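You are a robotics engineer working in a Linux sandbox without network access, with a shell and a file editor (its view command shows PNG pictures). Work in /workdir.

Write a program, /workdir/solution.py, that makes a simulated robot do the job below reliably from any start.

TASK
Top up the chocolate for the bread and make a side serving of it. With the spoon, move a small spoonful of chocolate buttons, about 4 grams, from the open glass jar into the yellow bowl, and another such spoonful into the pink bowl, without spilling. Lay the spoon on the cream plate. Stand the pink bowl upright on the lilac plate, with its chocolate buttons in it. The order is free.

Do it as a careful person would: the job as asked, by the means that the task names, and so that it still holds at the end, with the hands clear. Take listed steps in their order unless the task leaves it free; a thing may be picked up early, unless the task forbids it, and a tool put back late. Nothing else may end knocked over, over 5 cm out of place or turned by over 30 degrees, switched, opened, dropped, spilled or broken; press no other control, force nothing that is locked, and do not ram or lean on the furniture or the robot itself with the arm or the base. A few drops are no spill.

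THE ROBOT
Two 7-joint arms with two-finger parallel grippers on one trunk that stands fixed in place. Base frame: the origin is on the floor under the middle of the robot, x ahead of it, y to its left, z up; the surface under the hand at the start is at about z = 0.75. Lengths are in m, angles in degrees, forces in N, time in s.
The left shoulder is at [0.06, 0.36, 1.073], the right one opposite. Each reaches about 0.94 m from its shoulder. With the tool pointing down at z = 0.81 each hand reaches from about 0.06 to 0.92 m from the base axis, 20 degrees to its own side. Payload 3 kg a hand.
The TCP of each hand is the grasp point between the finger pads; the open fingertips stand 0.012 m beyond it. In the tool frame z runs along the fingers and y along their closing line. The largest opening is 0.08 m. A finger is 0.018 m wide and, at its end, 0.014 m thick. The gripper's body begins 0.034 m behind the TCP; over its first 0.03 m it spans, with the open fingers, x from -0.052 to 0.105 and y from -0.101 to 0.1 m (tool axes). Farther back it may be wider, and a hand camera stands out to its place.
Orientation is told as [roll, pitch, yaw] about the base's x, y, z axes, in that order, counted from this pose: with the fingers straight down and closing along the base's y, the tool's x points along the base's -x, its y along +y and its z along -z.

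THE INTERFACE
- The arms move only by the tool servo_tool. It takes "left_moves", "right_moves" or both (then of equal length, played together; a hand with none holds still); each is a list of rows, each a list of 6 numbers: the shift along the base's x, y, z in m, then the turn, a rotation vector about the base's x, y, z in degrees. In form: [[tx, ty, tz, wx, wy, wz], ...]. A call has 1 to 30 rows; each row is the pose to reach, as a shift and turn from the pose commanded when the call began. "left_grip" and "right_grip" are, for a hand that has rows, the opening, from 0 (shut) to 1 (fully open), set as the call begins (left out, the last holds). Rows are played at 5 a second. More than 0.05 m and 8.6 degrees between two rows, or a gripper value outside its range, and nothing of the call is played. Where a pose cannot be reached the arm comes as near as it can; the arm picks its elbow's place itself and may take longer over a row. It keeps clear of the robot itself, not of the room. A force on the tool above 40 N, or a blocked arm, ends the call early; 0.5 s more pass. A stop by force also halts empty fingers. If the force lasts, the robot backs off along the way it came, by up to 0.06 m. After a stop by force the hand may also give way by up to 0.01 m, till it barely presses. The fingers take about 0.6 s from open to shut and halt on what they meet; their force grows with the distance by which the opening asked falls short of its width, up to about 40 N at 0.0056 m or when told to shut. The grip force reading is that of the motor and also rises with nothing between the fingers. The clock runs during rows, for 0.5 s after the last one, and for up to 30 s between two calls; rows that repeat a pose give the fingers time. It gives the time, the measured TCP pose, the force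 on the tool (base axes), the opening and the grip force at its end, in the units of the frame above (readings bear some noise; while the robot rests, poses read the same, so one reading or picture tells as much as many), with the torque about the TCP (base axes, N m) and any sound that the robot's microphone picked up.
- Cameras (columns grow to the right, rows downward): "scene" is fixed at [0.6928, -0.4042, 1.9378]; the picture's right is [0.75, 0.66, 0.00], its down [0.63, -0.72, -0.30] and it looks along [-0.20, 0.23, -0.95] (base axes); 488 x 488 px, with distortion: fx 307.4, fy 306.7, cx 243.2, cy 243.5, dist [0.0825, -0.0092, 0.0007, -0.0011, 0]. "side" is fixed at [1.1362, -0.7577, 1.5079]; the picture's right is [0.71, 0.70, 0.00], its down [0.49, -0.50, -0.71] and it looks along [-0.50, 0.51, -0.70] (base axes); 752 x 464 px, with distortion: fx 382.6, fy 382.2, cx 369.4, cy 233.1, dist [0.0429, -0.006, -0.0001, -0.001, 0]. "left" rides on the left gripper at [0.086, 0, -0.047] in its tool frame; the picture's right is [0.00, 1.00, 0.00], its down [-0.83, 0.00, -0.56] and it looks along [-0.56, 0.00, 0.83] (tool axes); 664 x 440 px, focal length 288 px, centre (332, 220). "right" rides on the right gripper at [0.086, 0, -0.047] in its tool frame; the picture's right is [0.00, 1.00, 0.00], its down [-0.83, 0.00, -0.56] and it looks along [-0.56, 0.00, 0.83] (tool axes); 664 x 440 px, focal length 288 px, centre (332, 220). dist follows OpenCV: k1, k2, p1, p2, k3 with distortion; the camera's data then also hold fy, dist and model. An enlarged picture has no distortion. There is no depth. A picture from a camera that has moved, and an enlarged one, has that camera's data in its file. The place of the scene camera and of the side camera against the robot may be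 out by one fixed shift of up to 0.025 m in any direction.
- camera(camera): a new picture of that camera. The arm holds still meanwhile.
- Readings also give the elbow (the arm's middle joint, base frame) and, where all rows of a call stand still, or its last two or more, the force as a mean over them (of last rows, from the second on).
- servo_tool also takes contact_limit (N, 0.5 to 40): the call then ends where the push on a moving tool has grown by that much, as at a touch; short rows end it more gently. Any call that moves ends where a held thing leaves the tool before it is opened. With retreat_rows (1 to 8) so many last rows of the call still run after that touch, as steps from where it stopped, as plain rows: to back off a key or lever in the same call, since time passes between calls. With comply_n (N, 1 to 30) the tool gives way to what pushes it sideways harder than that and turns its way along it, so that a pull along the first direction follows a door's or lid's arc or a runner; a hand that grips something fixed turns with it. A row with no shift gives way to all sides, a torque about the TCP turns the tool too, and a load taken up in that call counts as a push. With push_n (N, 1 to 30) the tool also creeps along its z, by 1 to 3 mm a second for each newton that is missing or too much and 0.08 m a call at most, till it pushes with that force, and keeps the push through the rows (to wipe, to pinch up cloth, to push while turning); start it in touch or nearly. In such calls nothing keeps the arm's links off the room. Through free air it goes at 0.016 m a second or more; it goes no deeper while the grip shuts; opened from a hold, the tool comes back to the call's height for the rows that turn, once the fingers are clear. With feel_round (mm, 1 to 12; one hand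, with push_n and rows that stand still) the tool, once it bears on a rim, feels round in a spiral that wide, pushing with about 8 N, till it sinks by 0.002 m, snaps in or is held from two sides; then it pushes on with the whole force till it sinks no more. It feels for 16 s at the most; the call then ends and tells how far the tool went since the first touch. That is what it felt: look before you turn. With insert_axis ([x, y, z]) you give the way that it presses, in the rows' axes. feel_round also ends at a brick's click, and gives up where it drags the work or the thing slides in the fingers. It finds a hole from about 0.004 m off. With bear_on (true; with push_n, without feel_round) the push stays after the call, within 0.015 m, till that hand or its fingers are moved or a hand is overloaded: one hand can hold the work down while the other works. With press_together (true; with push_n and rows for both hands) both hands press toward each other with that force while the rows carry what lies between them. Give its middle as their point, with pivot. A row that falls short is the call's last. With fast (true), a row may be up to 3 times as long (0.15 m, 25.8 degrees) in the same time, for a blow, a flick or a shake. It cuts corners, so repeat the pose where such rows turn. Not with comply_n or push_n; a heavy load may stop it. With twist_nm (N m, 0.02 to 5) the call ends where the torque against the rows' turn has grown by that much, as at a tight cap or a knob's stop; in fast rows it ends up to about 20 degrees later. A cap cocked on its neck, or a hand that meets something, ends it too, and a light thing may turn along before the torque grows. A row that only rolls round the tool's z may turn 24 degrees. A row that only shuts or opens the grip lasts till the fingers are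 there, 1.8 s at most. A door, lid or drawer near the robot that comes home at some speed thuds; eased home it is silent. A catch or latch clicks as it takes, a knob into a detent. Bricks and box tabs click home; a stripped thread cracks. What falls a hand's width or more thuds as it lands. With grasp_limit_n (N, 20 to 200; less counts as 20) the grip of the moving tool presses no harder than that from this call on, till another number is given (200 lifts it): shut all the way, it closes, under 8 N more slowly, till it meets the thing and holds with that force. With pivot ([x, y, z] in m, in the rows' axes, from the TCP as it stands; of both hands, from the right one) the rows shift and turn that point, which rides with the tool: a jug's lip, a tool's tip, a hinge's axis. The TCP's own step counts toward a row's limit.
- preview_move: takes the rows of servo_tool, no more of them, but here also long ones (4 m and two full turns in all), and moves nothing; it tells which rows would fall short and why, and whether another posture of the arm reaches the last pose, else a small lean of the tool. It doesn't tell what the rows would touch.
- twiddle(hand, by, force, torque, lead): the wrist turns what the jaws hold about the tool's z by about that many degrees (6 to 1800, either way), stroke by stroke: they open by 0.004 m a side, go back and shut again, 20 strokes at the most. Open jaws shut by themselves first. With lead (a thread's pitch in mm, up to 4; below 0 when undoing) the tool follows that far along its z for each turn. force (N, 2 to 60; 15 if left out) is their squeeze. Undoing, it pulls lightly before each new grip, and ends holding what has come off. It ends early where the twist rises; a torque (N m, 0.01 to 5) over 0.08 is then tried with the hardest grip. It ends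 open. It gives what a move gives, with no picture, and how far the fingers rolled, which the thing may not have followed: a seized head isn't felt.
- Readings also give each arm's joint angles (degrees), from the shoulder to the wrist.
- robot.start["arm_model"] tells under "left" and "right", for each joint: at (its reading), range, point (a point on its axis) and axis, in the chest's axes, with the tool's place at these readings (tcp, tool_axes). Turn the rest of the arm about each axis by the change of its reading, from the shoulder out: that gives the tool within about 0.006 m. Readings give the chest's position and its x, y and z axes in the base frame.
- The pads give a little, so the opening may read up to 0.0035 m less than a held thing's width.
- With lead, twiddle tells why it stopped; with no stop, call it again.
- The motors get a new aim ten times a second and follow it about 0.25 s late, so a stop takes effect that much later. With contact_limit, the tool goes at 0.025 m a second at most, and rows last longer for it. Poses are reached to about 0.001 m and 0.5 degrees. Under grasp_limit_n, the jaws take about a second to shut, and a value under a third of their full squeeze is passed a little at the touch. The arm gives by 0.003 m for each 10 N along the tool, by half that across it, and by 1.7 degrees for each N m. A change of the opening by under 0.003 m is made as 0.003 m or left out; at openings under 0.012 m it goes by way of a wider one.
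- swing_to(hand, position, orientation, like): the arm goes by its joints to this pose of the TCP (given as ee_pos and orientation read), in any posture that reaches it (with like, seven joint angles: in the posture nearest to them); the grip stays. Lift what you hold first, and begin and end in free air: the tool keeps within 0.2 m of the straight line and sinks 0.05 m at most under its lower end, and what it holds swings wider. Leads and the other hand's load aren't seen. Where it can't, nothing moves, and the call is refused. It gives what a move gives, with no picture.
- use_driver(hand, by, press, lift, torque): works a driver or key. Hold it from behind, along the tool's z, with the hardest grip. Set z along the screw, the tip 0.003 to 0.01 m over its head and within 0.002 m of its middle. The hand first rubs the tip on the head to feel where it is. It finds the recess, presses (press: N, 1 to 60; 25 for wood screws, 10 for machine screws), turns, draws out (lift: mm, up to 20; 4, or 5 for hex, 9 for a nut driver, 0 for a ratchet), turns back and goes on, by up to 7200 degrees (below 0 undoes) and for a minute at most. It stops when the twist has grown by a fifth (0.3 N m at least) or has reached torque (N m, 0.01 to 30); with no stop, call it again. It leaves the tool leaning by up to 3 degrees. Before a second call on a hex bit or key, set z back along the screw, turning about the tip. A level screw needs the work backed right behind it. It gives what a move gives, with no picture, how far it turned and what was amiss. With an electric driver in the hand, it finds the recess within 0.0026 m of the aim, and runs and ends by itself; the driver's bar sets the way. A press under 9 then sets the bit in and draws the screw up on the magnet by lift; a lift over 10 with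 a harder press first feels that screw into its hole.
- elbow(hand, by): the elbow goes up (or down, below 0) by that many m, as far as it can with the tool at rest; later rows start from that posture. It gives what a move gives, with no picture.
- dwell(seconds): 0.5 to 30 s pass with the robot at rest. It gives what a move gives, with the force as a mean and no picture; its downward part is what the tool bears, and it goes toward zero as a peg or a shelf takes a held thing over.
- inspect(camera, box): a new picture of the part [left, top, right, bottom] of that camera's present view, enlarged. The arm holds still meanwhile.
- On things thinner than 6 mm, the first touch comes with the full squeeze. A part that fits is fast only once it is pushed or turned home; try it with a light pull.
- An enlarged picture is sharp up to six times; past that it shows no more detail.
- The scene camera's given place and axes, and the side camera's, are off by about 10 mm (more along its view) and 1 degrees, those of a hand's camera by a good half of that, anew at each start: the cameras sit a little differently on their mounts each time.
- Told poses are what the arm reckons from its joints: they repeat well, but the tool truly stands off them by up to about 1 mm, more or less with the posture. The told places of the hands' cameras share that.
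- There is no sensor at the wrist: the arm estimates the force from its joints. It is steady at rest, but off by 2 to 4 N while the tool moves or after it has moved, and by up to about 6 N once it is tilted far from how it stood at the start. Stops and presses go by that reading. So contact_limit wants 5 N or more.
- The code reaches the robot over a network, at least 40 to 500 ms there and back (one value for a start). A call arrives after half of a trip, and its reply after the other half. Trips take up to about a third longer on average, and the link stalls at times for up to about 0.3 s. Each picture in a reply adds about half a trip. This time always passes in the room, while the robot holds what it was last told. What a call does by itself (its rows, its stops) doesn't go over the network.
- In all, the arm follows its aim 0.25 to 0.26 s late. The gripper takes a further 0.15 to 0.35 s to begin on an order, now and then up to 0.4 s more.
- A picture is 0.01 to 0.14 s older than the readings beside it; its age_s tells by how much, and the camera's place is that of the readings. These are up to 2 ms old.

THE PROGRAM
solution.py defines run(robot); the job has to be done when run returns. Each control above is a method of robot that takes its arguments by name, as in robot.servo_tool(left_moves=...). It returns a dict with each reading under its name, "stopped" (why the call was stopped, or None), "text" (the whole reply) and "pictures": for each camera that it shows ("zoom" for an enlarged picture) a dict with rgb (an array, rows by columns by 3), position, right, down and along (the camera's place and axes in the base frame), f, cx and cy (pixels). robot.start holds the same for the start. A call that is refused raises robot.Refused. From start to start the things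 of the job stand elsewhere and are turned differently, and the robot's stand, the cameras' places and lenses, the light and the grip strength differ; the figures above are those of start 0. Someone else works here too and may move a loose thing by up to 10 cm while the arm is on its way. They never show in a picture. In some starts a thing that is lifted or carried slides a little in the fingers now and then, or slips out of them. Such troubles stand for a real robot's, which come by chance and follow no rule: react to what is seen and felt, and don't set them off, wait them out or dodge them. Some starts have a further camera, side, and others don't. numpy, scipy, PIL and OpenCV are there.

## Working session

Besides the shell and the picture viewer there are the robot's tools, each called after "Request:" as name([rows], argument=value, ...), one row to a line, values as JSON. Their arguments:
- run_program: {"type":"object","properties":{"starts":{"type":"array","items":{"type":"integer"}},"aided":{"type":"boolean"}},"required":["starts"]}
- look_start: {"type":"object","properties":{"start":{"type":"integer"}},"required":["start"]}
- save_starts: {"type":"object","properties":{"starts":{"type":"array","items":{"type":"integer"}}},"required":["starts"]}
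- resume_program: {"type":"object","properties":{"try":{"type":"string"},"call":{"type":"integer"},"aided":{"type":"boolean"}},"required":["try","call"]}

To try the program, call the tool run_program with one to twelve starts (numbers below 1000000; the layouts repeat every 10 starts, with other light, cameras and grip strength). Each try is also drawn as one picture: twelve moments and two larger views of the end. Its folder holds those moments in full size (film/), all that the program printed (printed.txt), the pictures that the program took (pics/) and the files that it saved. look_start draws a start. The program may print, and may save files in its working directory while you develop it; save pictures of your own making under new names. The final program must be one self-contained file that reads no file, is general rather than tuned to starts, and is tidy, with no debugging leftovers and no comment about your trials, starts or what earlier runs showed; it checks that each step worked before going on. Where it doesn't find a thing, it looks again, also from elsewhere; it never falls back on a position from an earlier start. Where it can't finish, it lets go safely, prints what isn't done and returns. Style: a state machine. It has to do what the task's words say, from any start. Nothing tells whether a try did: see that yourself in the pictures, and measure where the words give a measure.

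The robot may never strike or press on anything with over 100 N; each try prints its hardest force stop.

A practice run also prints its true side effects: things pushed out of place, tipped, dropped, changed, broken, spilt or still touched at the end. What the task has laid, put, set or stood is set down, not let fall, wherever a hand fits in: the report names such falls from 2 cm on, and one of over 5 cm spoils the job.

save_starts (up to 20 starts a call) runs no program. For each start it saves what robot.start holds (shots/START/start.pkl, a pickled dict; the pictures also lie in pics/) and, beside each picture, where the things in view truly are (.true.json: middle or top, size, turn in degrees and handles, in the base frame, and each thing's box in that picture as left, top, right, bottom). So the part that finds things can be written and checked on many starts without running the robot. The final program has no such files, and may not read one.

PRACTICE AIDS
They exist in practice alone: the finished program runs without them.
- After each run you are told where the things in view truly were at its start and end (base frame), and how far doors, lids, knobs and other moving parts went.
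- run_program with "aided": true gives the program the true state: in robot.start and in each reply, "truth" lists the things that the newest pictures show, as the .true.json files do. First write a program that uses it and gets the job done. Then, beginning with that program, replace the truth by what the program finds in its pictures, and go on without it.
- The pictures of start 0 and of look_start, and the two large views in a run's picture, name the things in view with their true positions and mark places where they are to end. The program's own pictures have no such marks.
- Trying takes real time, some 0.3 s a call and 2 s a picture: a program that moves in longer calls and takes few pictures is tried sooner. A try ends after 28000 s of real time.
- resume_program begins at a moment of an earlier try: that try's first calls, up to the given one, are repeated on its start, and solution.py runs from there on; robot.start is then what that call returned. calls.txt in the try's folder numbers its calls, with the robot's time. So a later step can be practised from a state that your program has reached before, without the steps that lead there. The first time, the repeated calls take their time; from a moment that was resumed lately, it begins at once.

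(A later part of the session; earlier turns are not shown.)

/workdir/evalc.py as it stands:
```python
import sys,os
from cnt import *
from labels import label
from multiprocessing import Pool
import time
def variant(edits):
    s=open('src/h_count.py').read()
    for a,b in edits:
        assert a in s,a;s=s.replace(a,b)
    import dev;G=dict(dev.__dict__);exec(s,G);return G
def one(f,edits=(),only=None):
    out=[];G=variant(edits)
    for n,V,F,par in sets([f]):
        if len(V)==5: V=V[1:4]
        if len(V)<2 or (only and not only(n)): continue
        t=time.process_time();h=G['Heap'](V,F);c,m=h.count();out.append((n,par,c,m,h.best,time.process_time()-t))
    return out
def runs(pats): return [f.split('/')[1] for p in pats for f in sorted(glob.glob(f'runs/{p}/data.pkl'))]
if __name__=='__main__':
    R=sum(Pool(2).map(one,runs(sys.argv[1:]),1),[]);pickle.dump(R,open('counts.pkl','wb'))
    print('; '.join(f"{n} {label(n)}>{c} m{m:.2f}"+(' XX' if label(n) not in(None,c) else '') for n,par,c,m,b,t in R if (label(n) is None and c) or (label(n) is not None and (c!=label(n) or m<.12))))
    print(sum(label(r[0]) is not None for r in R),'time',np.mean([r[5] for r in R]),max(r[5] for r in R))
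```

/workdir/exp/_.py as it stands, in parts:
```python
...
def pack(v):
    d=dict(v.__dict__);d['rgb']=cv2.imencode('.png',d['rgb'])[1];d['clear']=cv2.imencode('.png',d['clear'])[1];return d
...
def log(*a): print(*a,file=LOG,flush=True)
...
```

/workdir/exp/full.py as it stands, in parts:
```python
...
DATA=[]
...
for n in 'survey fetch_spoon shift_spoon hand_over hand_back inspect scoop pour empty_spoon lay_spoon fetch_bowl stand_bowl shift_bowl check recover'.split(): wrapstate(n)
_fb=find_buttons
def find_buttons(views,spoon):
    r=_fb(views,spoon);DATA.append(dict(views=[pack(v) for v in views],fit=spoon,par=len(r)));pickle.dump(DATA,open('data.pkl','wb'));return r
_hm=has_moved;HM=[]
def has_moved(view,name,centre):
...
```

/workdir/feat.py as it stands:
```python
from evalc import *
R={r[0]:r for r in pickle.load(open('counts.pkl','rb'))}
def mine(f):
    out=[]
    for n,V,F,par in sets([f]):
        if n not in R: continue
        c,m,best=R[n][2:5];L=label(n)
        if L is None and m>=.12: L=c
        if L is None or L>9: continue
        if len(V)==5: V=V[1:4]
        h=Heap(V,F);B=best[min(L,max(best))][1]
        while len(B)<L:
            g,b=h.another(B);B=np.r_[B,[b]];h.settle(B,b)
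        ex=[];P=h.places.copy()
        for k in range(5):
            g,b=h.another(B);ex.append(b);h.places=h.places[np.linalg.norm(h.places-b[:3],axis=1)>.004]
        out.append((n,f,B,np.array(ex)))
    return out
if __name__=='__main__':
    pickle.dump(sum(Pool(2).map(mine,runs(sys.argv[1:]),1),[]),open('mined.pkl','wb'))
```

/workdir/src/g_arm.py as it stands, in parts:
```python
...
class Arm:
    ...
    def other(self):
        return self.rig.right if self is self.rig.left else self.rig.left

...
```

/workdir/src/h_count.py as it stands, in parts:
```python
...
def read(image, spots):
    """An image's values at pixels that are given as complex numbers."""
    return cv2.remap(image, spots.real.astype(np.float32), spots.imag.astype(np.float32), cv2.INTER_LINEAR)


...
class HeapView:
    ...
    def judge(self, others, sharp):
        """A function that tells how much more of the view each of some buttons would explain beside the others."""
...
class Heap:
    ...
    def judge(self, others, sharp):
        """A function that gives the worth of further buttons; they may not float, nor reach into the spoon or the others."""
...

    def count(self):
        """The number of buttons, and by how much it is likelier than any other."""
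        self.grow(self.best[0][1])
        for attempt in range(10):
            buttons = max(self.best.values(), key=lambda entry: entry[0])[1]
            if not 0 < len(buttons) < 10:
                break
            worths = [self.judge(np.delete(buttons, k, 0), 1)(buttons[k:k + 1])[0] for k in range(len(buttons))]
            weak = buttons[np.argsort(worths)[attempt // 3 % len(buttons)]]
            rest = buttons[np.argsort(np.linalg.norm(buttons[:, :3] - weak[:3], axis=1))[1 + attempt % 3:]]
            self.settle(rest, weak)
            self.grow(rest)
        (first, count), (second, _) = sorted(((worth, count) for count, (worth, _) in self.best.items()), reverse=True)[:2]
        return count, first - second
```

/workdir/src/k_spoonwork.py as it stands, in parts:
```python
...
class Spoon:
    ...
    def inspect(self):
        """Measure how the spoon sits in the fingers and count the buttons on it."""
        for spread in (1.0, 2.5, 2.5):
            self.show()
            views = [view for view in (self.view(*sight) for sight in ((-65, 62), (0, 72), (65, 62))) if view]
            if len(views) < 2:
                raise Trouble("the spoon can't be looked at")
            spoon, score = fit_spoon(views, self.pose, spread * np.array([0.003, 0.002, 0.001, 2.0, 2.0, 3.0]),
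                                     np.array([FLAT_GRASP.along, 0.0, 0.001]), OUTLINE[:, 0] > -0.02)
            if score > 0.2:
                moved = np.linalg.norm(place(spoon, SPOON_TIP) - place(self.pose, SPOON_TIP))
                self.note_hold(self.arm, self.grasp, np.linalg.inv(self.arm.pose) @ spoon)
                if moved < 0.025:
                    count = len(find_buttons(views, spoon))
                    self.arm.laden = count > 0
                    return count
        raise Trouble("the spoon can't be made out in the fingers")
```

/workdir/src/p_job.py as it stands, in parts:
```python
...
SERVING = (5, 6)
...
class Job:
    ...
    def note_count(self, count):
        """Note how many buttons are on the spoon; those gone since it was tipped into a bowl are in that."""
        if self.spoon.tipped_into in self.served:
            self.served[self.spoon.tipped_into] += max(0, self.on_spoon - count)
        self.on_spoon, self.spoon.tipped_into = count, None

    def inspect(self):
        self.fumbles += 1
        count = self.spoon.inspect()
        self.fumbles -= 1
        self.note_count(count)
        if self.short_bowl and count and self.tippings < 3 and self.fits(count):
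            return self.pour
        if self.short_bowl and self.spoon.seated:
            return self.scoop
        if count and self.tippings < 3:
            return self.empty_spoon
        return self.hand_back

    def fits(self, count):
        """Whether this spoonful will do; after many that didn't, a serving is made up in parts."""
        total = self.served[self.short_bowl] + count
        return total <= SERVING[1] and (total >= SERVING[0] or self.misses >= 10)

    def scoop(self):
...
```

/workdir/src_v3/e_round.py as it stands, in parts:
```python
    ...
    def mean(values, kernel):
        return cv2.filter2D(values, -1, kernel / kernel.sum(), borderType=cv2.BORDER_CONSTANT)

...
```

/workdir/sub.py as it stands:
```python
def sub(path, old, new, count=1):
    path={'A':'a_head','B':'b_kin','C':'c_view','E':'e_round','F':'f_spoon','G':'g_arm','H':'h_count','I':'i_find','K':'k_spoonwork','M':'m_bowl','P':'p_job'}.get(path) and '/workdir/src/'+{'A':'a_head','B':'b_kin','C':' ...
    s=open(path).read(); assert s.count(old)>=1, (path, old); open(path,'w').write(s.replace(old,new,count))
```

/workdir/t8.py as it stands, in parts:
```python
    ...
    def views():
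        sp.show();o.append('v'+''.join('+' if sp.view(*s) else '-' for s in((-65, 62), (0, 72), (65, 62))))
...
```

```bash
cd /workdir && python - <<'E'
from sub import sub
sub('H','BUTTON_COST = 0.22','BUTTON_COST = 0.135')
sub('H','np.float32(brown * (2 - 1.6 * dull) - 1)','np.float32(brown * (1.22 - 0.88 * dull) - 0.3)')
sub('H','(fit - 0.25)','(fit - 0.46)')
sub('H','''            faults = 0.002 * np.maximum(over - 7, 0) ** 2 + 0.05 * (np.minimum(over - 4, 0) ** 2 + np.maximum(1000 * outside, 0) ** 2)
''','''            faults, afloat = 0.04 * (np.minimum(over - 4, 0) ** 2 + np.maximum(1000 * outside, 0) ** 2), over - 5
''')
sub('H','''                faults += 0.1 * np.maximum(1000 * (reach - np.linalg.norm(towards, axis=1)) - 1.0, 0) ** 2
            return np.mean([judge(buttons) for judge in judges], axis=0) - faults''','''                gap = 1000 * (np.linalg.norm(towards, axis=1) - reach)
                faults, afloat = faults + 0.02 * np.minimum(gap + 1.0, 0) ** 2, np.minimum(afloat, gap)
            return np.mean([judge(buttons) for judge in judges], axis=0) - faults - 0.045 * np.maximum(afloat, 0)''')
E
cat dev.py | head -20; cat cnt.py | head -30; export OMP_NUM_THREADS=1; time timeout 570 python evalc.py '01[0-9]*' '020*'
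```

```text
import glob,json,pickle,sys
src=''.join(open(f).read() for f in sorted(glob.glob('/workdir/src/[a-y]_*.py')))
exec(compile(src,'allsrc','exec'))
def loadpic(path):
    d=json.load(open(path+'.json'));d['rgb']=cv2.imread(path+'.png')[:,:,::-1];return d
def start(s): return pickle.load(open(f'/workdir/shots/{s}/start.pkl','rb'))
def truth(s):
    T={}
    for t in json.load(open(f'/workdir/shots/{s}/pics/000_scene.true.json'))['things']:
        n=t['name']
        if n=='plate': n='lilac' if 'cream' in T else 'cream'
        n={'glass jar':'jar','yellow bowl':'yellow','pink bowl':'pink'}.get(n,n)
        if 'chip' not in n: T.setdefault(n,t)
    return T
def save(name,rgb): cv2.imwrite('/workdir/v/'+name+'.png',np.clip(rgb,0,255).astype(np.uint8)[...,::-1] if rgb.ndim==3 else np.clip(rgb,0,255).astype(np.uint8))
def grid(ims,cols):
    H=max(i.shape[0] for i in ims);W=max(i.shape[1] for i in ims)
    ims=[np.pad(i if i.ndim==3 else np.dstack([i]*3),((0,H-i.shape[0]),(0,W-i.shape[1]),(0,0))) for i in ims]
    while len(ims)%cols: ims.append(ims[0]*0)
    return np.vstack([np.hstack(ims[i:i+cols]) for i in range(0,len(ims),cols)])
from dev import *
def sets(pats):
    out=[]
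    for pat in pats:
      for f in sorted(glob.glob(f'runs/{pat}/data.pkl')):
        for i,d in enumerate(pickle.load(open(f,'rb'))):
            out.append((f.split('/')[1].replace('_start','/')+f'/{i}',[unpack(v) for v in d['views'] if v],d['fit'],d.get('par')))
    return out
def topdown(w,F,img=None,z=.009,cell=.00025):
    P=level_grid([.03,-.024],[.10,.024],cell,z);return w.sample(w.relative() if img is None else img,place(F,P))[0]
def show(rel): return np.clip(rel,0,1)**.6*255
010/27/1 4>4 m0.08; 010/27/5 5>4 m0.03 XX; 010/27/6 1>1 m0.04; 011/21/4 1>1 m0.11; 011/21/7 3>3 m0.10; 011/21/10 1>1 m0.07; 014/0/2 3>3 m0.10; 014/0/3 8>7 m0.03 XX; 014/0/5 5>5 m0.06; 014/0/6 4>4 m0.08; 014/0/7 7>7 m0.03; 014/1/1 3>3 m0.01; 014/1/2 8>8 m0.10; 014/1/3 5>5 m0.02; 014/1/7 6>6 m0.09; 014/4/2 None>9 m0.09; 014/4/5 4>4 m0.09; 014/4/7 5>5 m0.05; 014/5/4 8>8 m0.06; 014/5/5 1>1 m0.12; 014/5/6 4>4 m0.09; 014/5/9 3>3 m0.07; 014/5/10 5>5 m0.09; 014/5/12 6>5 m0.01 XX; 017/2/2 7>7 m0.12; 017/2/3 4>4 m0.11; 017/2/4 4>4 m0.06; 017/2/5 3>3 m0.07; 017/2/6 3>3 m0.08; 017/2/8 5>5 m0.11; 017/2/9 4>4 m0.02; 017/2/10 4>4 m0.09; 017/2/11 8>8 m0.08; 017/2/12 8>8 m0.09; 017/2/13 None>3 m0.11; 017/2/14 None>3 m0.12; 017/2/15 None>2 m0.07; 017/2/16 2>2 m0.04; 018/7/1 11>10 m0.14 XX; 018/7/2 3>3 m0.04; 018/7/3 6>6 m0.09; 018/7/4 5>5 m0.10; 018/7/7 2>2 m0.03; 018/7/8 None>1 m0.12; 018/7/9 6>7 m0.03 XX; 018/7/10 5>5 m0.06; 018/7/12 3>3 m0.09; 018/7/13 None>6 m0.08; 019/100/1 None>7 m0.00; 019/100/2 None>7 m0.07; 019/100/3 None>7 m0.14; 019/100/4 7>6 m0.07 XX; 019/100/6 None>3 m0.19; 019/100/7 None>2 m0.31; 019/100/8 None>4 m0.10; 019/100/9 None>7 m0.04; 019/102/1 None>12 m0.00; 019/102/2 6>7 m0.09 XX; 019/102/4 None>1 m0.17; 019/102/5 None>3 m0.10; 019/102/6 5>5 m0.04; 019/106/1 None>8 m0.11; 019/106/2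 None>10 m0.06; 019/106/5 None>4 m0.10; 019/106/6 None>5 m0.07; 019/106/7 None>8 m0.01; 019/106/8 6>5 m0.06 XX; 019/109/1 None>10 m0.06; 019/109/2 None>9 m0.01; 019/109/3 7>6 m0.01 XX; 019/109/5 None>1 m0.19; 019/109/6 None>2 m0.13; 019/109/7 None>2 m0.09; 019/109/8 None>8 m0.13; 019/109/9 None>4 m0.10; 020/101/1 9>7 m0.00 XX; 020/101/3 None>3 m0.17; 020/101/6 None>2 m0.14; 020/103/2 7>7 m0.00; 020/103/3 6>6 m0.10; 020/103/5 5>5 m0.06; 020/104/1 None>10 m0.15; 020/104/4 None>3 m0.16; 020/104/5 None>4 m0.17; 020/104/6 5>5 m0.12; 020/105/1 None>12 m0.03; 020/105/2 None>10 m0.03; 020/105/3 6>6 m0.11; 020/105/5 None>1 m0.14; 020/105/6 None>2 m0.14; 020/105/7 3>4 m0.00 XX; 020/105/8 8>8 m0.10; 020/105/9 6>7 m0.02 XX; 020/107/1 None>12 m0.00; 020/107/2 5>5 m0.06; 020/107/4 None>3 m0.12; 020/107/5 5>5 m0.12
93 time 2.7929423568810803 8.37756748599999
real	4m38.455s
user	8m39.329s
sys	0m2.747s
```

```bash
cd /workdir && export OMP_NUM_THREADS=1; cp feats.pkl feats_old.pkl; sed -i 's/if L is None and m>=.12/if L is None and m>=.10/' feat.py; timeout 570 sh -c "python feat.py '01[0-9]*' '020*' && python feat2.py && python lr.py area,brown,dull,len,ebw0.06,low,out,ovl,float"
```

```text
1278
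now [(0.1, np.int64(1), np.int64(9)), (0.15, np.int64(1), np.int64(17)), (0.2, np.int64(0), np.int64(21))]
33.9 10 {'area': 0.1, 'brown': 25.1, 'dull': -22.0, 'len': -16.7, 'ebw0.06': 29.5, 'low': -4.4, 'out': -0.0, 'ovl': -14.1, 'float': -3.5, '1': -3.2}
    [(31.8, 'lr'), (32.2, 'eb0.06'), (32.2, 'ebw0.03'), (32.2, 'sb0.5')]
31.8 10 {'area': 1.5, 'brown': 23.5, 'dull': -26.9, 'len': -15.2, 'ebw0.06': 28.5, 'low': -4.2, 'out': -0.0, 'ovl': -13.9, 'float': -2.9, 'lr': -7.4, '1': -3.6}
    [(29.1, 'sb0.5'), (29.2, 'sr0.5'), (29.5, 'sb0'), (29.8, 'qdull0.9')]
29.1 9 {'area': -0.5, 'brown': 24.4, 'dull': -24.1, 'len': -12.4, 'ebw0.06': 25.1, 'low': -4.0, 'out': -0.0, 'ovl': -13.7, 'float': -4.0, 'lr': -9.2, 'sb0.5': -9.6, '1': -4.0}
    [(27.5, 'ebw0.03'), (28.3, 'eb0.03'), (28.3, 'eb0.06'), (28.3, 'er0.03')]
27.5 9 {'area': 0.3, 'brown': 23.8, 'dull': -23.1, 'len': -14.7, 'ebw0.06': 12.5, 'low': -3.5, 'out': -0.0, 'ovl': -13.0, 'float': -4.4, 'lr': -8.9, 'sb0.5': -9.4, 'ebw0.03': 15.9, '1': -4.1}
    [(27.1, 'idull'), (27.1, 'qdull0.9'), (27.2, 'sw-0.8'), (27.4, 'bright')]
27.1 9 {'area': 0.7, 'brown': 24.1, 'dull': -18.5, 'len': -14.7, 'ebw0.06': 12.2, 'low': -3.5, 'out': -0.0, 'ovl': -12.8, 'float': -4.3, 'lr': -10.7, 'sb0.5': -9.4, 'ebw0.03': 15.9, 'idull': -9.4, '1': -4.1}
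    [(26.6, 'qdull-0.5'), (26.9, 'eb0.06'), (26.9, 'er0.03'), (26.9, 'qdull0.9')]
26.6 10 {'area': -0.8, 'brown': 24.8, 'dull': -12.9, 'len': -12.7, 'ebw0.06': 12.9, 'low': -3.4, 'out': -0.0, 'ovl': -12.8, 'float': -4.6, 'lr': -11.3, 'sb0.5': -8.4, 'ebw0.03': 15.2, 'idull': -10.6, 'qdull-0.5': -7.0, '1': -4.4}
    [(25.7, 'sw-0.8'), (26.5, 'eb0.06'), (26.5, 'eb0.15'), (26.5, 'ebw.06wide')]
[('019/102/2', 0, 6.3), ('014/0/3', 1, -1.6), ('019/109/3', 1, -1.5), ('010/27/5', 1, -1.4), ('019/106/8', 1, -1.2), ('014/5/12', 1, -1.0), ('014/0/7', 1, -0.9), ('019/100/4', 1, -0.3), ('019/106/1', 0, 0.3), ('020/101/1', 1, -0.1), ('020/101/1', 1, 0.1), ('019/102/2', 0, -0.6), ('019/100/4', 1, 0.8), ('019/102/2', 0, -1.1)]
```

```bash
cd /workdir && python - <<'E'
from sub import sub
sub('H','BUTTON_COST = 0.135','BUTTON_COST, BUTTON_DOUBT = 0.125, 0.05')
sub('H','(1.22 - 0.88 * dull) - 0.3)','(1.15 - 0.82 * dull) - 0.22)')
sub('H','(fit - 0.46)','(fit - 0.51)')
sub('H','faults, afloat = 0.04 * (','faults, afloat = 0.03 * (')
sub('H','faults + 0.02 * np.minimum(gap','faults + 0.035 * np.minimum(gap')
sub('H','0.045 * np.maximum(afloat, 0)','0.035 * np.maximum(afloat, 0)')
sub('H','''    def count(self):
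        """The number of buttons, and by how much it is likelier than any other."""''','''    def counts(self):
        """The numbers of buttons that there may be, the likeliest first."""''')
sub('H','''        (first, count), (second, _) = sorted(((worth, count) for count, (worth, _) in self.best.items()), reverse=True)[:2]
        return count, first - second''','''        ranks = sorted(((worth, count) for count, (worth, _) in self.best.items()), reverse=True)
        return [count for worth, count in ranks if worth > ranks[0][0] - BUTTON_DOUBT]''')
sub('K','''        """Measure how the spoon sits in the fingers and count the buttons on it."""''','''        """Measure how the spoon sits in the fingers, and give the numbers of buttons that may be on it."""''')
sub('K','''                    count = len(find_buttons(views, spoon))
                    self.arm.laden = count > 0
                    return count''','''                    counts = Heap(views, spoon).counts()
                    self.arm.laden = counts[0] > 0
                    return counts''')
sub('P','''        count = self.spoon.inspect()
        self.fumbles -= 1
        self.note_count(count)
        if self.short_bowl and count and self.tippings < 3 and self.fits(count):
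            return self.pour''','''        counts = self.spoon.inspect()
        self.fumbles -= 1
        self.note_count(counts[0])
        if self.short_bowl and self.on_spoon and self.tippings < 3 and self.fits(counts):
            return self.pour''')
sub('P','''        if count and self.tippings < 3:
            return self.empty_spoon''','''        if self.on_spoon and self.tippings < 3:
            return self.empty_spoon''')
sub('P','''    def fits(self, count):
        """Whether this spoonful will do; after many that didn't, a serving is made up in parts."""
        total = self.served[self.short_bowl] + count
        return total <= SERVING[1] and (total >= SERVING[0] or self.misses >= 10)
''','''    def fits(self, counts):
        """Whether this spoonful will do; after many that didn't, a serving is made up in parts."""
        totals = self.served[self.short_bowl] + np.array(counts)
        return totals[0] <= SERVING[1] and totals.max() <= SERVING[1] + 1 and (totals.min() >= SERVING[0] or self.misses >= 10)
''')
E
python - <<'E'
import re
s=open('/workdir/exp/full.py').read()
a=s.index('_fb=find_buttons');b=s.index('_hm=has_moved')
s=s[:a]+'''_H=Heap
class Heap(_H):
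    def counts(self):
        r=_H.counts(self);DATA.append(dict(views=[pack(v.view) for v in self.views],fit=self.views[0].spoon,par=r[0]));pickle.dump(DATA,open('data.pkl','wb'));log('   counts',r);return r
'''+s[b:]
open('/workdir/exp/full.py','w').write(s)
s=open('/workdir/evalc.py').read()
s=s.replace("c,m=h.count();","c=h.counts()[0];ws=sorted(w for w,_ in h.best.values());m=ws[-1]-ws[-2];")
open('/workdir/evalc.py','w').write(s)
E
for r in 019 020; do for d in runs/${r}_*; do echo $d $(grep -E "inspect|pour" $d/log.txt | awk '{ if($2=="pour") printf "POUR "; else {for(i=1;i<=NF;i++) if($i=="d") printf "%s@%s ", $7, $(i+1)} }'); done; done
```

```text
runs/019_start100 0@0.0145 8@0.0145 7@0.0155 7@0.0161 6@0.0167 POUR 0@0.0167 3@0.0167 2@0.0157 4@0.0143 7@0.0137 5@0.0143 POUR 0@0.0143
runs/019_start102 0@0.0145 11@0.0145 6@0.0167 POUR 0@0.0167 1@0.0167 3@0.0149 5@0.0139 POUR 0@0.0139
runs/019_start106 0@0.0145 8@0.0145 9@0.0155 5@0.0169 POUR 0@0.0169 4@0.0169 4@0.0163 7@0.0157 6@0.0163 POUR 0@0.0163
runs/019_start109 0@0.0145 11@0.0145 9@0.0167 5@0.0181 POUR 0@0.0181 1@0.0181 4@0.0163 2@0.0157 10@0.0143 4@0.0161 5@0.0155 POUR 0@0.0155
runs/020_start101 0@0.0145 8@0.0145 8@0.0155 3@0.0165 6@0.0155 POUR 0@0.0155 2@0.0155 5@0.0141 POUR 0@0.0141
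runs/020_start103 0@0.0145 9@0.0145 7@0.0159 6@0.0165 POUR 0@0.0165 5@0.0165 POUR 0@0.0165
runs/020_start104 0@0.0145 9@0.0145 6@0.0159 POUR 0@0.0159 3@0.0159 4@0.0149 5@0.0143 POUR 0@0.0143
runs/020_start105 0@0.0145 10@0.0145 10@0.0163 6@0.0181 POUR 0@0.0181 1@0.0181 2@0.0163 4@0.0149 8@0.0143 6@0.0153 POUR 0@0.0153
runs/020_start107 0@0.0145 12@0.0145 6@0.0171 POUR 0@0.0171 3@0.0171 6@0.0161 POUR 0@0.0161
runs/020_start108
```

```bash
cd /workdir && cat src/a_head.py src/g_arm.py
```

```text
from collections import namedtuple

import cv2
import numpy as np
from scipy import ndimage
from scipy.optimize import least_squares
from scipy.spatial import Delaunay
from scipy.spatial.distance import cdist
from scipy.spatial.transform import Rotation

UP = np.array([0.0, 0.0, 1.0])
NOMINAL_TABLE = 0.75
TOOL_DOWN = np.diag([-1.0, 1.0, -1.0])
CAMERA_AT = np.array([0.086, 0.0, -0.047])
CAMERA_AXES = np.array([[0.0, -0.829, -0.559], [1.0, 0.0, 0.0], [0.0, -0.559, 0.829]])


class Trouble(Exception):
    """A step did not go as planned."""


class ShortOfGoal(Trouble):
    """An arm did not get all the way."""


def turn(axis, degrees):
    """The matrix of a turn about an axis, given as 'x', 'y', 'z' or as a unit vector."""
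    axis = np.eye(3)["xyz".index(axis)] if isinstance(axis, str) else axis
    return cv2.Rodrigues(np.asarray(axis, float) * np.radians(degrees))[0]


def turn_between(first, second):
    """The rotation vector, in degrees and base axes, that takes one set of axes to another."""
    return Rotation.from_matrix(second @ first.T).as_rotvec(degrees=True)


def flat(heading):
    return np.array([np.cos(np.radians(heading)), np.sin(np.radians(heading)), 0.0])


def bearing(vector):
    return float(np.degrees(np.arctan2(vector[1], vector[0])))


def wrap(degrees):
    return (degrees + 180.0) % 360.0 - 180.0


def pose(position, axes=None):
    frame = np.eye(4)
    frame[:3, 3] = position
    if axes is not None:
        frame[:3, :3] = axes
    return frame


def place(frame, points):
    return np.asarray(points, float) @ frame[:3, :3].T + frame[:3, 3]


def shifted(frame, by):
    return pose(frame[:3, 3] + by, frame[:3, :3])


def between(first, second, step=0.03, angle=6.0):
    """Evenly spaced poses that lead from the first pose (left out) to the second."""
    shift = second[:3, 3] - first[:3, 3]
    spin = np.radians(turn_between(first[:3, :3], second[:3, :3]))
    count = max(1, int(np.ceil(max(np.linalg.norm(shift) / step, np.degrees(np.linalg.norm(spin)) / angle))))
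    return [pose(first[:3, 3] + shift * k / count, cv2.Rodrigues(spin * k / count)[0] @ first[:3, :3])
            for k in range(1, count + 1)]


def through(poses, step=0.03, angle=6.0):
    """The way from the first pose (left out) through all the others."""
    return [goal for first, second in zip(poses, poses[1:]) for goal in between(first, second, step, angle)]


def apart(first, second):
    """How far two poses are from each other, in m and in degrees."""
    return np.linalg.norm(first[:3, 3] - second[:3, 3]), np.linalg.norm(turn_between(first[:3, :3], second[:3, :3]))


def span(first, second):
    """The level distance between two points."""
    return float(np.linalg.norm(np.asarray(first)[:2] - np.asarray(second)[:2]))


def camera_pose(target, distance, heading, dip, roll=0.0):
    """The tool pose whose camera looks at the target along a heading, dip degrees below level."""
    along = turn("z", heading) @ turn("y", dip)[:, 0]
    right = turn(along, roll) @ flat(heading + 90)
    axes = Rotation.from_matrix(np.c_[right, np.cross(along, right), along] @ CAMERA_AXES.T).as_matrix()
    return pose(np.asarray(target) - along * distance - axes @ CAMERA_AT, axes)


def box_points(low, high, spacing=0.02):
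    """Points all over the faces of a box."""
    lines = [np.linspace(a, b, 2 + int(abs(b - a) / spacing)) for a, b in zip(low, high)]
    points = np.stack(np.meshgrid(*lines), -1).reshape(-1, 3)
    return points[np.any(np.isclose(points, low) | np.isclose(points, high), axis=1)]


HAND_BOXES = [((-0.034, -0.102, -0.125), (0.034, 0.102, -0.034)), ((0.034, -0.03, -0.075), (0.106, 0.03, -0.034))]
HAND_POINTS = np.concatenate([box_points(*box) for box in HAND_BOXES])
JOINT_ROOM = 3.0
ARM_GAP = 0.06
Route = namedtuple("Route", "start over goal joints postures")


def finger_boxes(gap, pad=0.0):
    for side in (1, -1):
        yield (-0.010 - pad, side * (gap / 2 - pad), -0.010), (0.010 + pad, side * (gap / 2 + 0.015 + pad), 0.012 + pad)
        yield (-0.011 - pad, side * (gap / 2 - pad), -0.036), (0.011 + pad, side * (gap / 2 + 0.027 + pad), -0.010 + pad)


class Arm:
    """One arm: its readings, its moves and its camera."""

    def __init__(self, rig, side):
        self.rig, self.robot, self.side = rig, rig.robot, side
        self.chain = Chain(self.robot.start["arm_model"][side], np.array(self.robot.start["chest position"]))
        self.rest = pose([0.36, 1.45 * self.chain.shoulder[1], 1.12], TOOL_DOWN)
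        self.lens = View(self.robot.start["pictures"][side])
        self.mount, self.white = np.zeros(6), self.lens.white
        self.load, self.laden = np.zeros((0, 3)), False

    @property
    def other(self):
        return self.rig.right if self is self.rig.left else self.rig.left

    @property
    def pose(self):
        reading = self.rig.reading
        axes = Rotation.from_euler("xyz", reading[self.side + "_orientation"], degrees=True).as_matrix()
        return pose(reading[self.side + "_ee_pos"], axes @ TOOL_DOWN)

    @property
    def joints(self):
        return np.array(self.rig.reading[self.side + "_joint angles"], float)

    @property
    def gap(self):
        return float(self.rig.reading[self.side + "_finger_gap"])

    def at(self, goal, distance, angle):
        off = apart(self.pose, goal)
        return off[0] <= distance and off[1] <= angle

    def shape(self, joints, whole=True):
        """Balls (middles and radii) that fill the arm; unless whole, without the fingers and their load."""
        tool, points, _ = self.chain.forward(joints)
        parts = [HAND_POINTS]
        if whole:
            parts += [self.load] + [box_corners(*box) for box in finger_boxes(self.gap)]
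        hand = place(tool, np.concatenate(parts))
        bends = [points[0], points[2], points[3], points[4], place(tool, [0, 0, -0.21])]
        links = np.concatenate([np.linspace(a, b, 6) for a, b in zip(bends, bends[1:])]
                               + [place(tool, [[0, 0, -0.16], [0, 0, -0.26]])])
        return np.r_[hand, links], np.r_[np.zeros(len(hand)), np.full(len(links), 0.06)]

    def clearance(self, joints, whole=True):
        """The least distance to the table and the things on it."""
        return self.rig.room.clearance(*self.shape(joints, whole))

    def elbow_room(self, postures, their_posture=None):
        """The least distance to the other arm, in the posture given or as it stands now."""
        theirs, their_radii = self.other.shape(self.other.joints if their_posture is None else their_posture)
        return min((cdist(mine, theirs) - radii[:, None] - their_radii).min() for mine, radii in map(self.shape, postures))

    def posture(self, goal, margin=0.02, whole=True):
        """A posture at the goal that has room in the joints and is clear of the things, or None."""
        joints = self.chain.posture(goal)
        if joints is None or self.chain.room(joints) < JOINT_ROOM or self.clearance(joints, whole) < margin:
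            return None
        return joints

    def ease(self, joints, way, margin=0.005, whole=False):
        """The least room in the joints on a way from the given posture; below 0 where the way is barred."""
        postures = self.chain.follow(joints, way)
        if postures is None or min(self.clearance(posture, whole) for posture in postures) < margin:
            return -1.0
        return min(map(self.chain.room, postures))

    def make_room(self, postures):
        """Send the other arm to rest if it is in the way of these postures."""
        if self.elbow_room(postures) < ARM_GAP:
            self.other.park()

    def send(self, way, opening=None, **options):
        """Go through the poses, a row each, as far as the arm gets; tells why it was stopped, or None."""
        if opening is not None:
            options[self.side + "_grip"] = float(np.clip(opening / 0.08, 0, 1))
        way = through([self.pose] + list(way), 0.045, 8.0)
        for part in np.array_split(np.arange(len(way)), int(np.ceil(len(way) / 30))):
            now = self.pose
            options[self.side + "_moves"] = [
                np.r_[way[k][:3, 3] - now[:3, 3], turn_between(now[:3, :3], way[k][:3, :3])].tolist() for k in part]
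            stopped = self.rig.note(self.robot.servo_tool(**options))["stopped"]
            if stopped or not self.at(way[part[-1]], 0.01, 5.0):
                return stopped
        return None

    def play(self, way, opening=None, **options):
        """Go through the poses and make sure that the last one is reached."""
        postures = self.chain.follow(self.joints, way[::2] + way[-1:])
        if postures is not None:
            self.make_room(postures)
        stopped = self.send(way, opening, **options)
        if not stopped and self.at(way[-1], 0.01, 5.0) and not self.at(way[-1], 0.0015, 1.0):
            stopped = self.send(way[-1:] * 2, **options)
        if stopped:
            raise Trouble(f"the {self.side} arm was stopped: {stopped}")
        if not self.at(way[-1], 0.004, 2.5):
            raise ShortOfGoal(f"the {self.side} arm fell short")

    def move(self, goal, step=0.03, angle=6.0, **options):
        self.play(between(self.pose, goal, step, angle), **options)

    def grip(self, opening, **options):
        self.send([self.pose] * 5, opening, **options)

    def raised(self, goal, height):
        """The goal, lifted where need be till the hand and its load are that high over the table."""
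        lowest = place(goal, np.r_[HAND_POINTS, self.load, [[0, 0.06, 0.012], [0, -0.06, 0.012]]])[:, 2].min()
        return shifted(goal, UP * max(0.0, self.rig.room.table + height - lowest))

    def route(self, goal, joints):
        """A way to the goal in the given posture: up into free air, across by the joints and down; or None."""
        for height in (0.16, 0.22, 0.30):
            start, over = self.raised(self.pose, height), self.raised(goal, height)
            rise = self.chain.follow(self.joints, between(self.pose, start))
            fall = self.chain.follow(joints, between(goal, over))
            if fall is None:
                return None
            if rise is None:
                start, rise = self.pose, [self.joints]
            across = list(np.linspace(rise[-1], fall[-1], 12))
            if min(map(self.clearance, across)) > min(0.035, self.clearance(rise[-1]) - 0.002):
                return Route(start, over, goal, fall[-1], rise + across + fall)
        return None

    def travel(self, route, careful=True):
        """Go a route; if careful, the other arm is sent to rest where it is in the way."""
        if route is None:
            raise Trouble(f"the {self.side} arm has no free way")
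        if self.at(route.goal, 0.001, 1.0):
            return
        if careful:
            self.make_room(route.postures)
        if not self.at(route.start, 0.002, 2.0):
            self.send(between(self.pose, route.start))
        if not self.swing(route.over, route.joints):
            if careful:
                self.other.park()
            if not (careful and self.swing(route.over, route.joints)):
                self.move(route.over)
        if not self.at(route.goal, 0.002, 2.0):
            self.move(route.goal)

    def swing(self, goal, joints):
        """Go to the goal by the joints; tells whether the robot found a way."""
        angles = Rotation.from_matrix(goal[:3, :3] @ TOOL_DOWN).as_euler("xyz", degrees=True)
        try:
            reply = self.robot.swing_to(hand=self.side, position=goal[:3, 3].tolist(), orientation=angles.tolist(),
                                        like=joints.tolist())
        except self.robot.Refused:
            return False
        if self.rig.note(reply)["stopped"]:
            raise Trouble(f"the {self.side} arm was stopped: {reply['stopped']}")
        return True

    def park(self):
        if self.laden:
            raise ShortOfGoal(f"the {self.side} arm is in the way")
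        self.travel(self.route(self.rest, self.chain.posture(self.rest)), careful=False)

    def go(self, goals, beside=()):
        """Go to the first of the poses that is easy to get to, and tell whether there was one.

        beside holds postures that the other arm has or will have; it then stays where it is.
        """
        beside = list(beside) + [self.other.joints] * self.other.laden
        for goal in goals:
            joints = self.posture(goal, 0.03)
            if joints is None or self.chain.room(joints) < 10:
                continue
            if any(self.elbow_room([joints], theirs) < ARM_GAP + 0.01 for theirs in beside):
                continue
            route = self.route(goal, joints)
            if route and not (beside and self.elbow_room(route.postures) < ARM_GAP):
                try:
                    self.travel(route, careful=not beside)
                    return True
                except ShortOfGoal:
                    continue
        return False

    def aim(self, target, sights, beside=(), aside=0.0):
        """Point the camera at a target, or aside of it, by the first sight (distance, heading, dip) that can be had."""
        return self.go((camera_pose(target, *sight, roll) @ pose([0.0, aside, 0.0])
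                        for sight in sights for roll in (0, -60, 60, -120, 120, 180)), beside)

    def hover(self, goal, joints, over):
        """Go to a pose from which a straight way leads to the goal, to be reached in the given posture."""
        self.travel(self.route(over, self.chain.follow(joints, between(goal, over))[-1]))

    def look(self, point=None, radius=0.0):
        """A picture from the hand's camera; with a point, an enlarged one of what lies round it."""
        if point is None:
            picture = self.robot.camera(camera=self.side)["pictures"][self.side]
        else:
            lens = self.lens
            local = (point - place(self.pose, CAMERA_AT)) @ self.pose[:3, :3] @ CAMERA_AXES - self.mount[:3]
            local = local @ cv2.Rodrigues(self.mount[3:])[0]
            half = lens.size / 2 * np.clip(radius * lens.focal[0] / local[2] / (lens.size[1] / 2), 1 / 6, 1)
            middle = np.clip(local[:2] / local[2] * lens.focal + lens.middle, half, lens.size - half)
            box = np.round(np.r_[middle - half, middle + half]).astype(int).tolist()
            picture = self.robot.inspect(camera=self.side, box=box)["pictures"]["zoom"]
        view = View(picture, self.mount, self.white)
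        for arm in (self, self.other):
            for box in list(finger_boxes(arm.gap, 0.005 if arm is self else 0.003)) + (HAND_BOXES if arm is not self else []):
                view.hide(place(arm.pose, box_corners(*box)))
        view.hide(place(self.pose, self.load))
        if point is None:
            for middle, radius in zip(*self.other.shape(self.other.joints)):
                if radius:
                    view.hide(middle + 0.8 * radius * box_corners([-1] * 3, [1] * 3))
            self.rig.room.note_ground(view)
        return view


GROUND_CELL = 0.005
GROUND = level_grid(WORK_LOW, WORK_HIGH, GROUND_CELL, NOMINAL_TABLE)
CLUTTER_HEIGHT = 0.038


class Room:
    """What is known of the table, the round things on it, the spoon while it lies, and where the table is bare."""

    def __init__(self):
        self.table, self.things, self.spoon = NOMINAL_TABLE, {}, None
        self.bare = np.zeros(GROUND.shape[:2], bool)
        self.to_clutter = np.zeros(GROUND.shape[:2])

    def note_ground(self, view):
        """Note where a view shows the table, or one of the known things on it."""
        bright, red, blue = view.tints()
        plain = (np.abs(red - 0.03) < 0.12) & (np.abs(blue + 0.05) < 0.14) & (bright > -0.75)
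        share, seen = view.sample(plain.astype(np.float32), GROUND)
        self.bare |= seen & (share > 0.9) & (np.linalg.norm(GROUND - view.at, axis=2) < 2.2 * (view.at[2] - self.table))
        known = [(centre, KINDS[name].radius + 0.02) for name, centre in self.things.items()]
        if self.spoon is not None:
            known += [(point, 0.02) for point in place(self.spoon, SPOON_POINTS)]
        for centre, radius in known:
            self.bare |= np.linalg.norm(GROUND[..., :2] - centre[:2], axis=2) < radius
        self.to_clutter = GROUND_CELL * ndimage.distance_transform_edt(ndimage.binary_opening(self.bare, disc(5)))

    def clearance(self, points, radii=0.0, but=()):
        """The least distance of balls to the table and to what is on it, leaving out the things named."""
        gaps = points[:, 2] - self.table
        cells = (points[:, :2] - WORK_LOW).T / GROUND_CELL
        out = ndimage.map_coordinates(self.to_clutter, cells, order=0, mode="nearest") - GROUND_CELL
        bodies = [(out, gaps - CLUTTER_HEIGHT)]
        for name, centre in self.things.items():
            if name not in but:
                bodies.append((np.linalg.norm(points[:, :2] - centre[:2], axis=1) - KINDS[name].radius - 0.0015,
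                               points[:, 2] - centre[2] - KINDS[name].height - 0.0015))
        for out, over in bodies:
            outside = np.hypot(np.maximum(out, 0), np.maximum(over, 0))
            gaps = np.minimum(gaps, outside + np.minimum(np.maximum(out, over), 0))
        if self.spoon is not None and "spoon" not in but:
            gaps = np.minimum(gaps, cdist(points, place(self.spoon, SPOON_POINTS)).min(axis=1) - 0.008)
        return float((gaps - radii).min())

    def on_table(self, points):
        """Whether all points are surely over the table, as they lie between things that stand on it."""
        rims = [centre + KINDS[name].patch * flat(angle) for name, centre in self.things.items() for angle in range(0, 360, 45)]
        return np.all(Delaunay(np.array(rims)[:, :2]).find_simplex(points[..., :2]) >= 0, axis=-1)

    def lying(self, middle, heading):
        """The spoon's pose flat on the table."""
        return pose(np.r_[middle[:2], self.table], turn("z", heading))

    def resting(self, middle, heading):
        """The pose in which the spoon comes to rest at a place, on the table or the dishes that stand there."""
        along = np.linspace(-0.09, 0.092, 92)
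        heights = np.full(len(along), self.table)
        for name, centre in self.things.items():
            if name != "jar":
                radii = np.linalg.norm((middle + np.outer(along, flat(heading)) - centre)[:, :2], axis=1)
                heights = np.maximum(heights, centre[2] + np.interp(radii, *SECTIONS[name.split()[1]], right=-1.0))
        pitches = np.arange(-30.0, 30.1, 0.25)
        slopes = np.tan(np.radians(pitches))
        lifts = (heights - spoon_section(along)[2] + np.outer(slopes, along)).max(axis=1)
        best = np.argmin(lifts - slopes * SPOON_BALANCE)
        return pose(np.r_[middle[:2], lifts[best]], turn("z", heading) @ turn("y", pitches[best]))


class Rig:
    """The robot, its newest readings and the room round it."""

    def __init__(self, robot):
        self.robot, self.reading, self.room = robot, dict(robot.start), Room()
        self.left, self.right = Arm(self, "left"), Arm(self, "right")

    def note(self, reply):
        self.reading.update(reply)
        return reply
```

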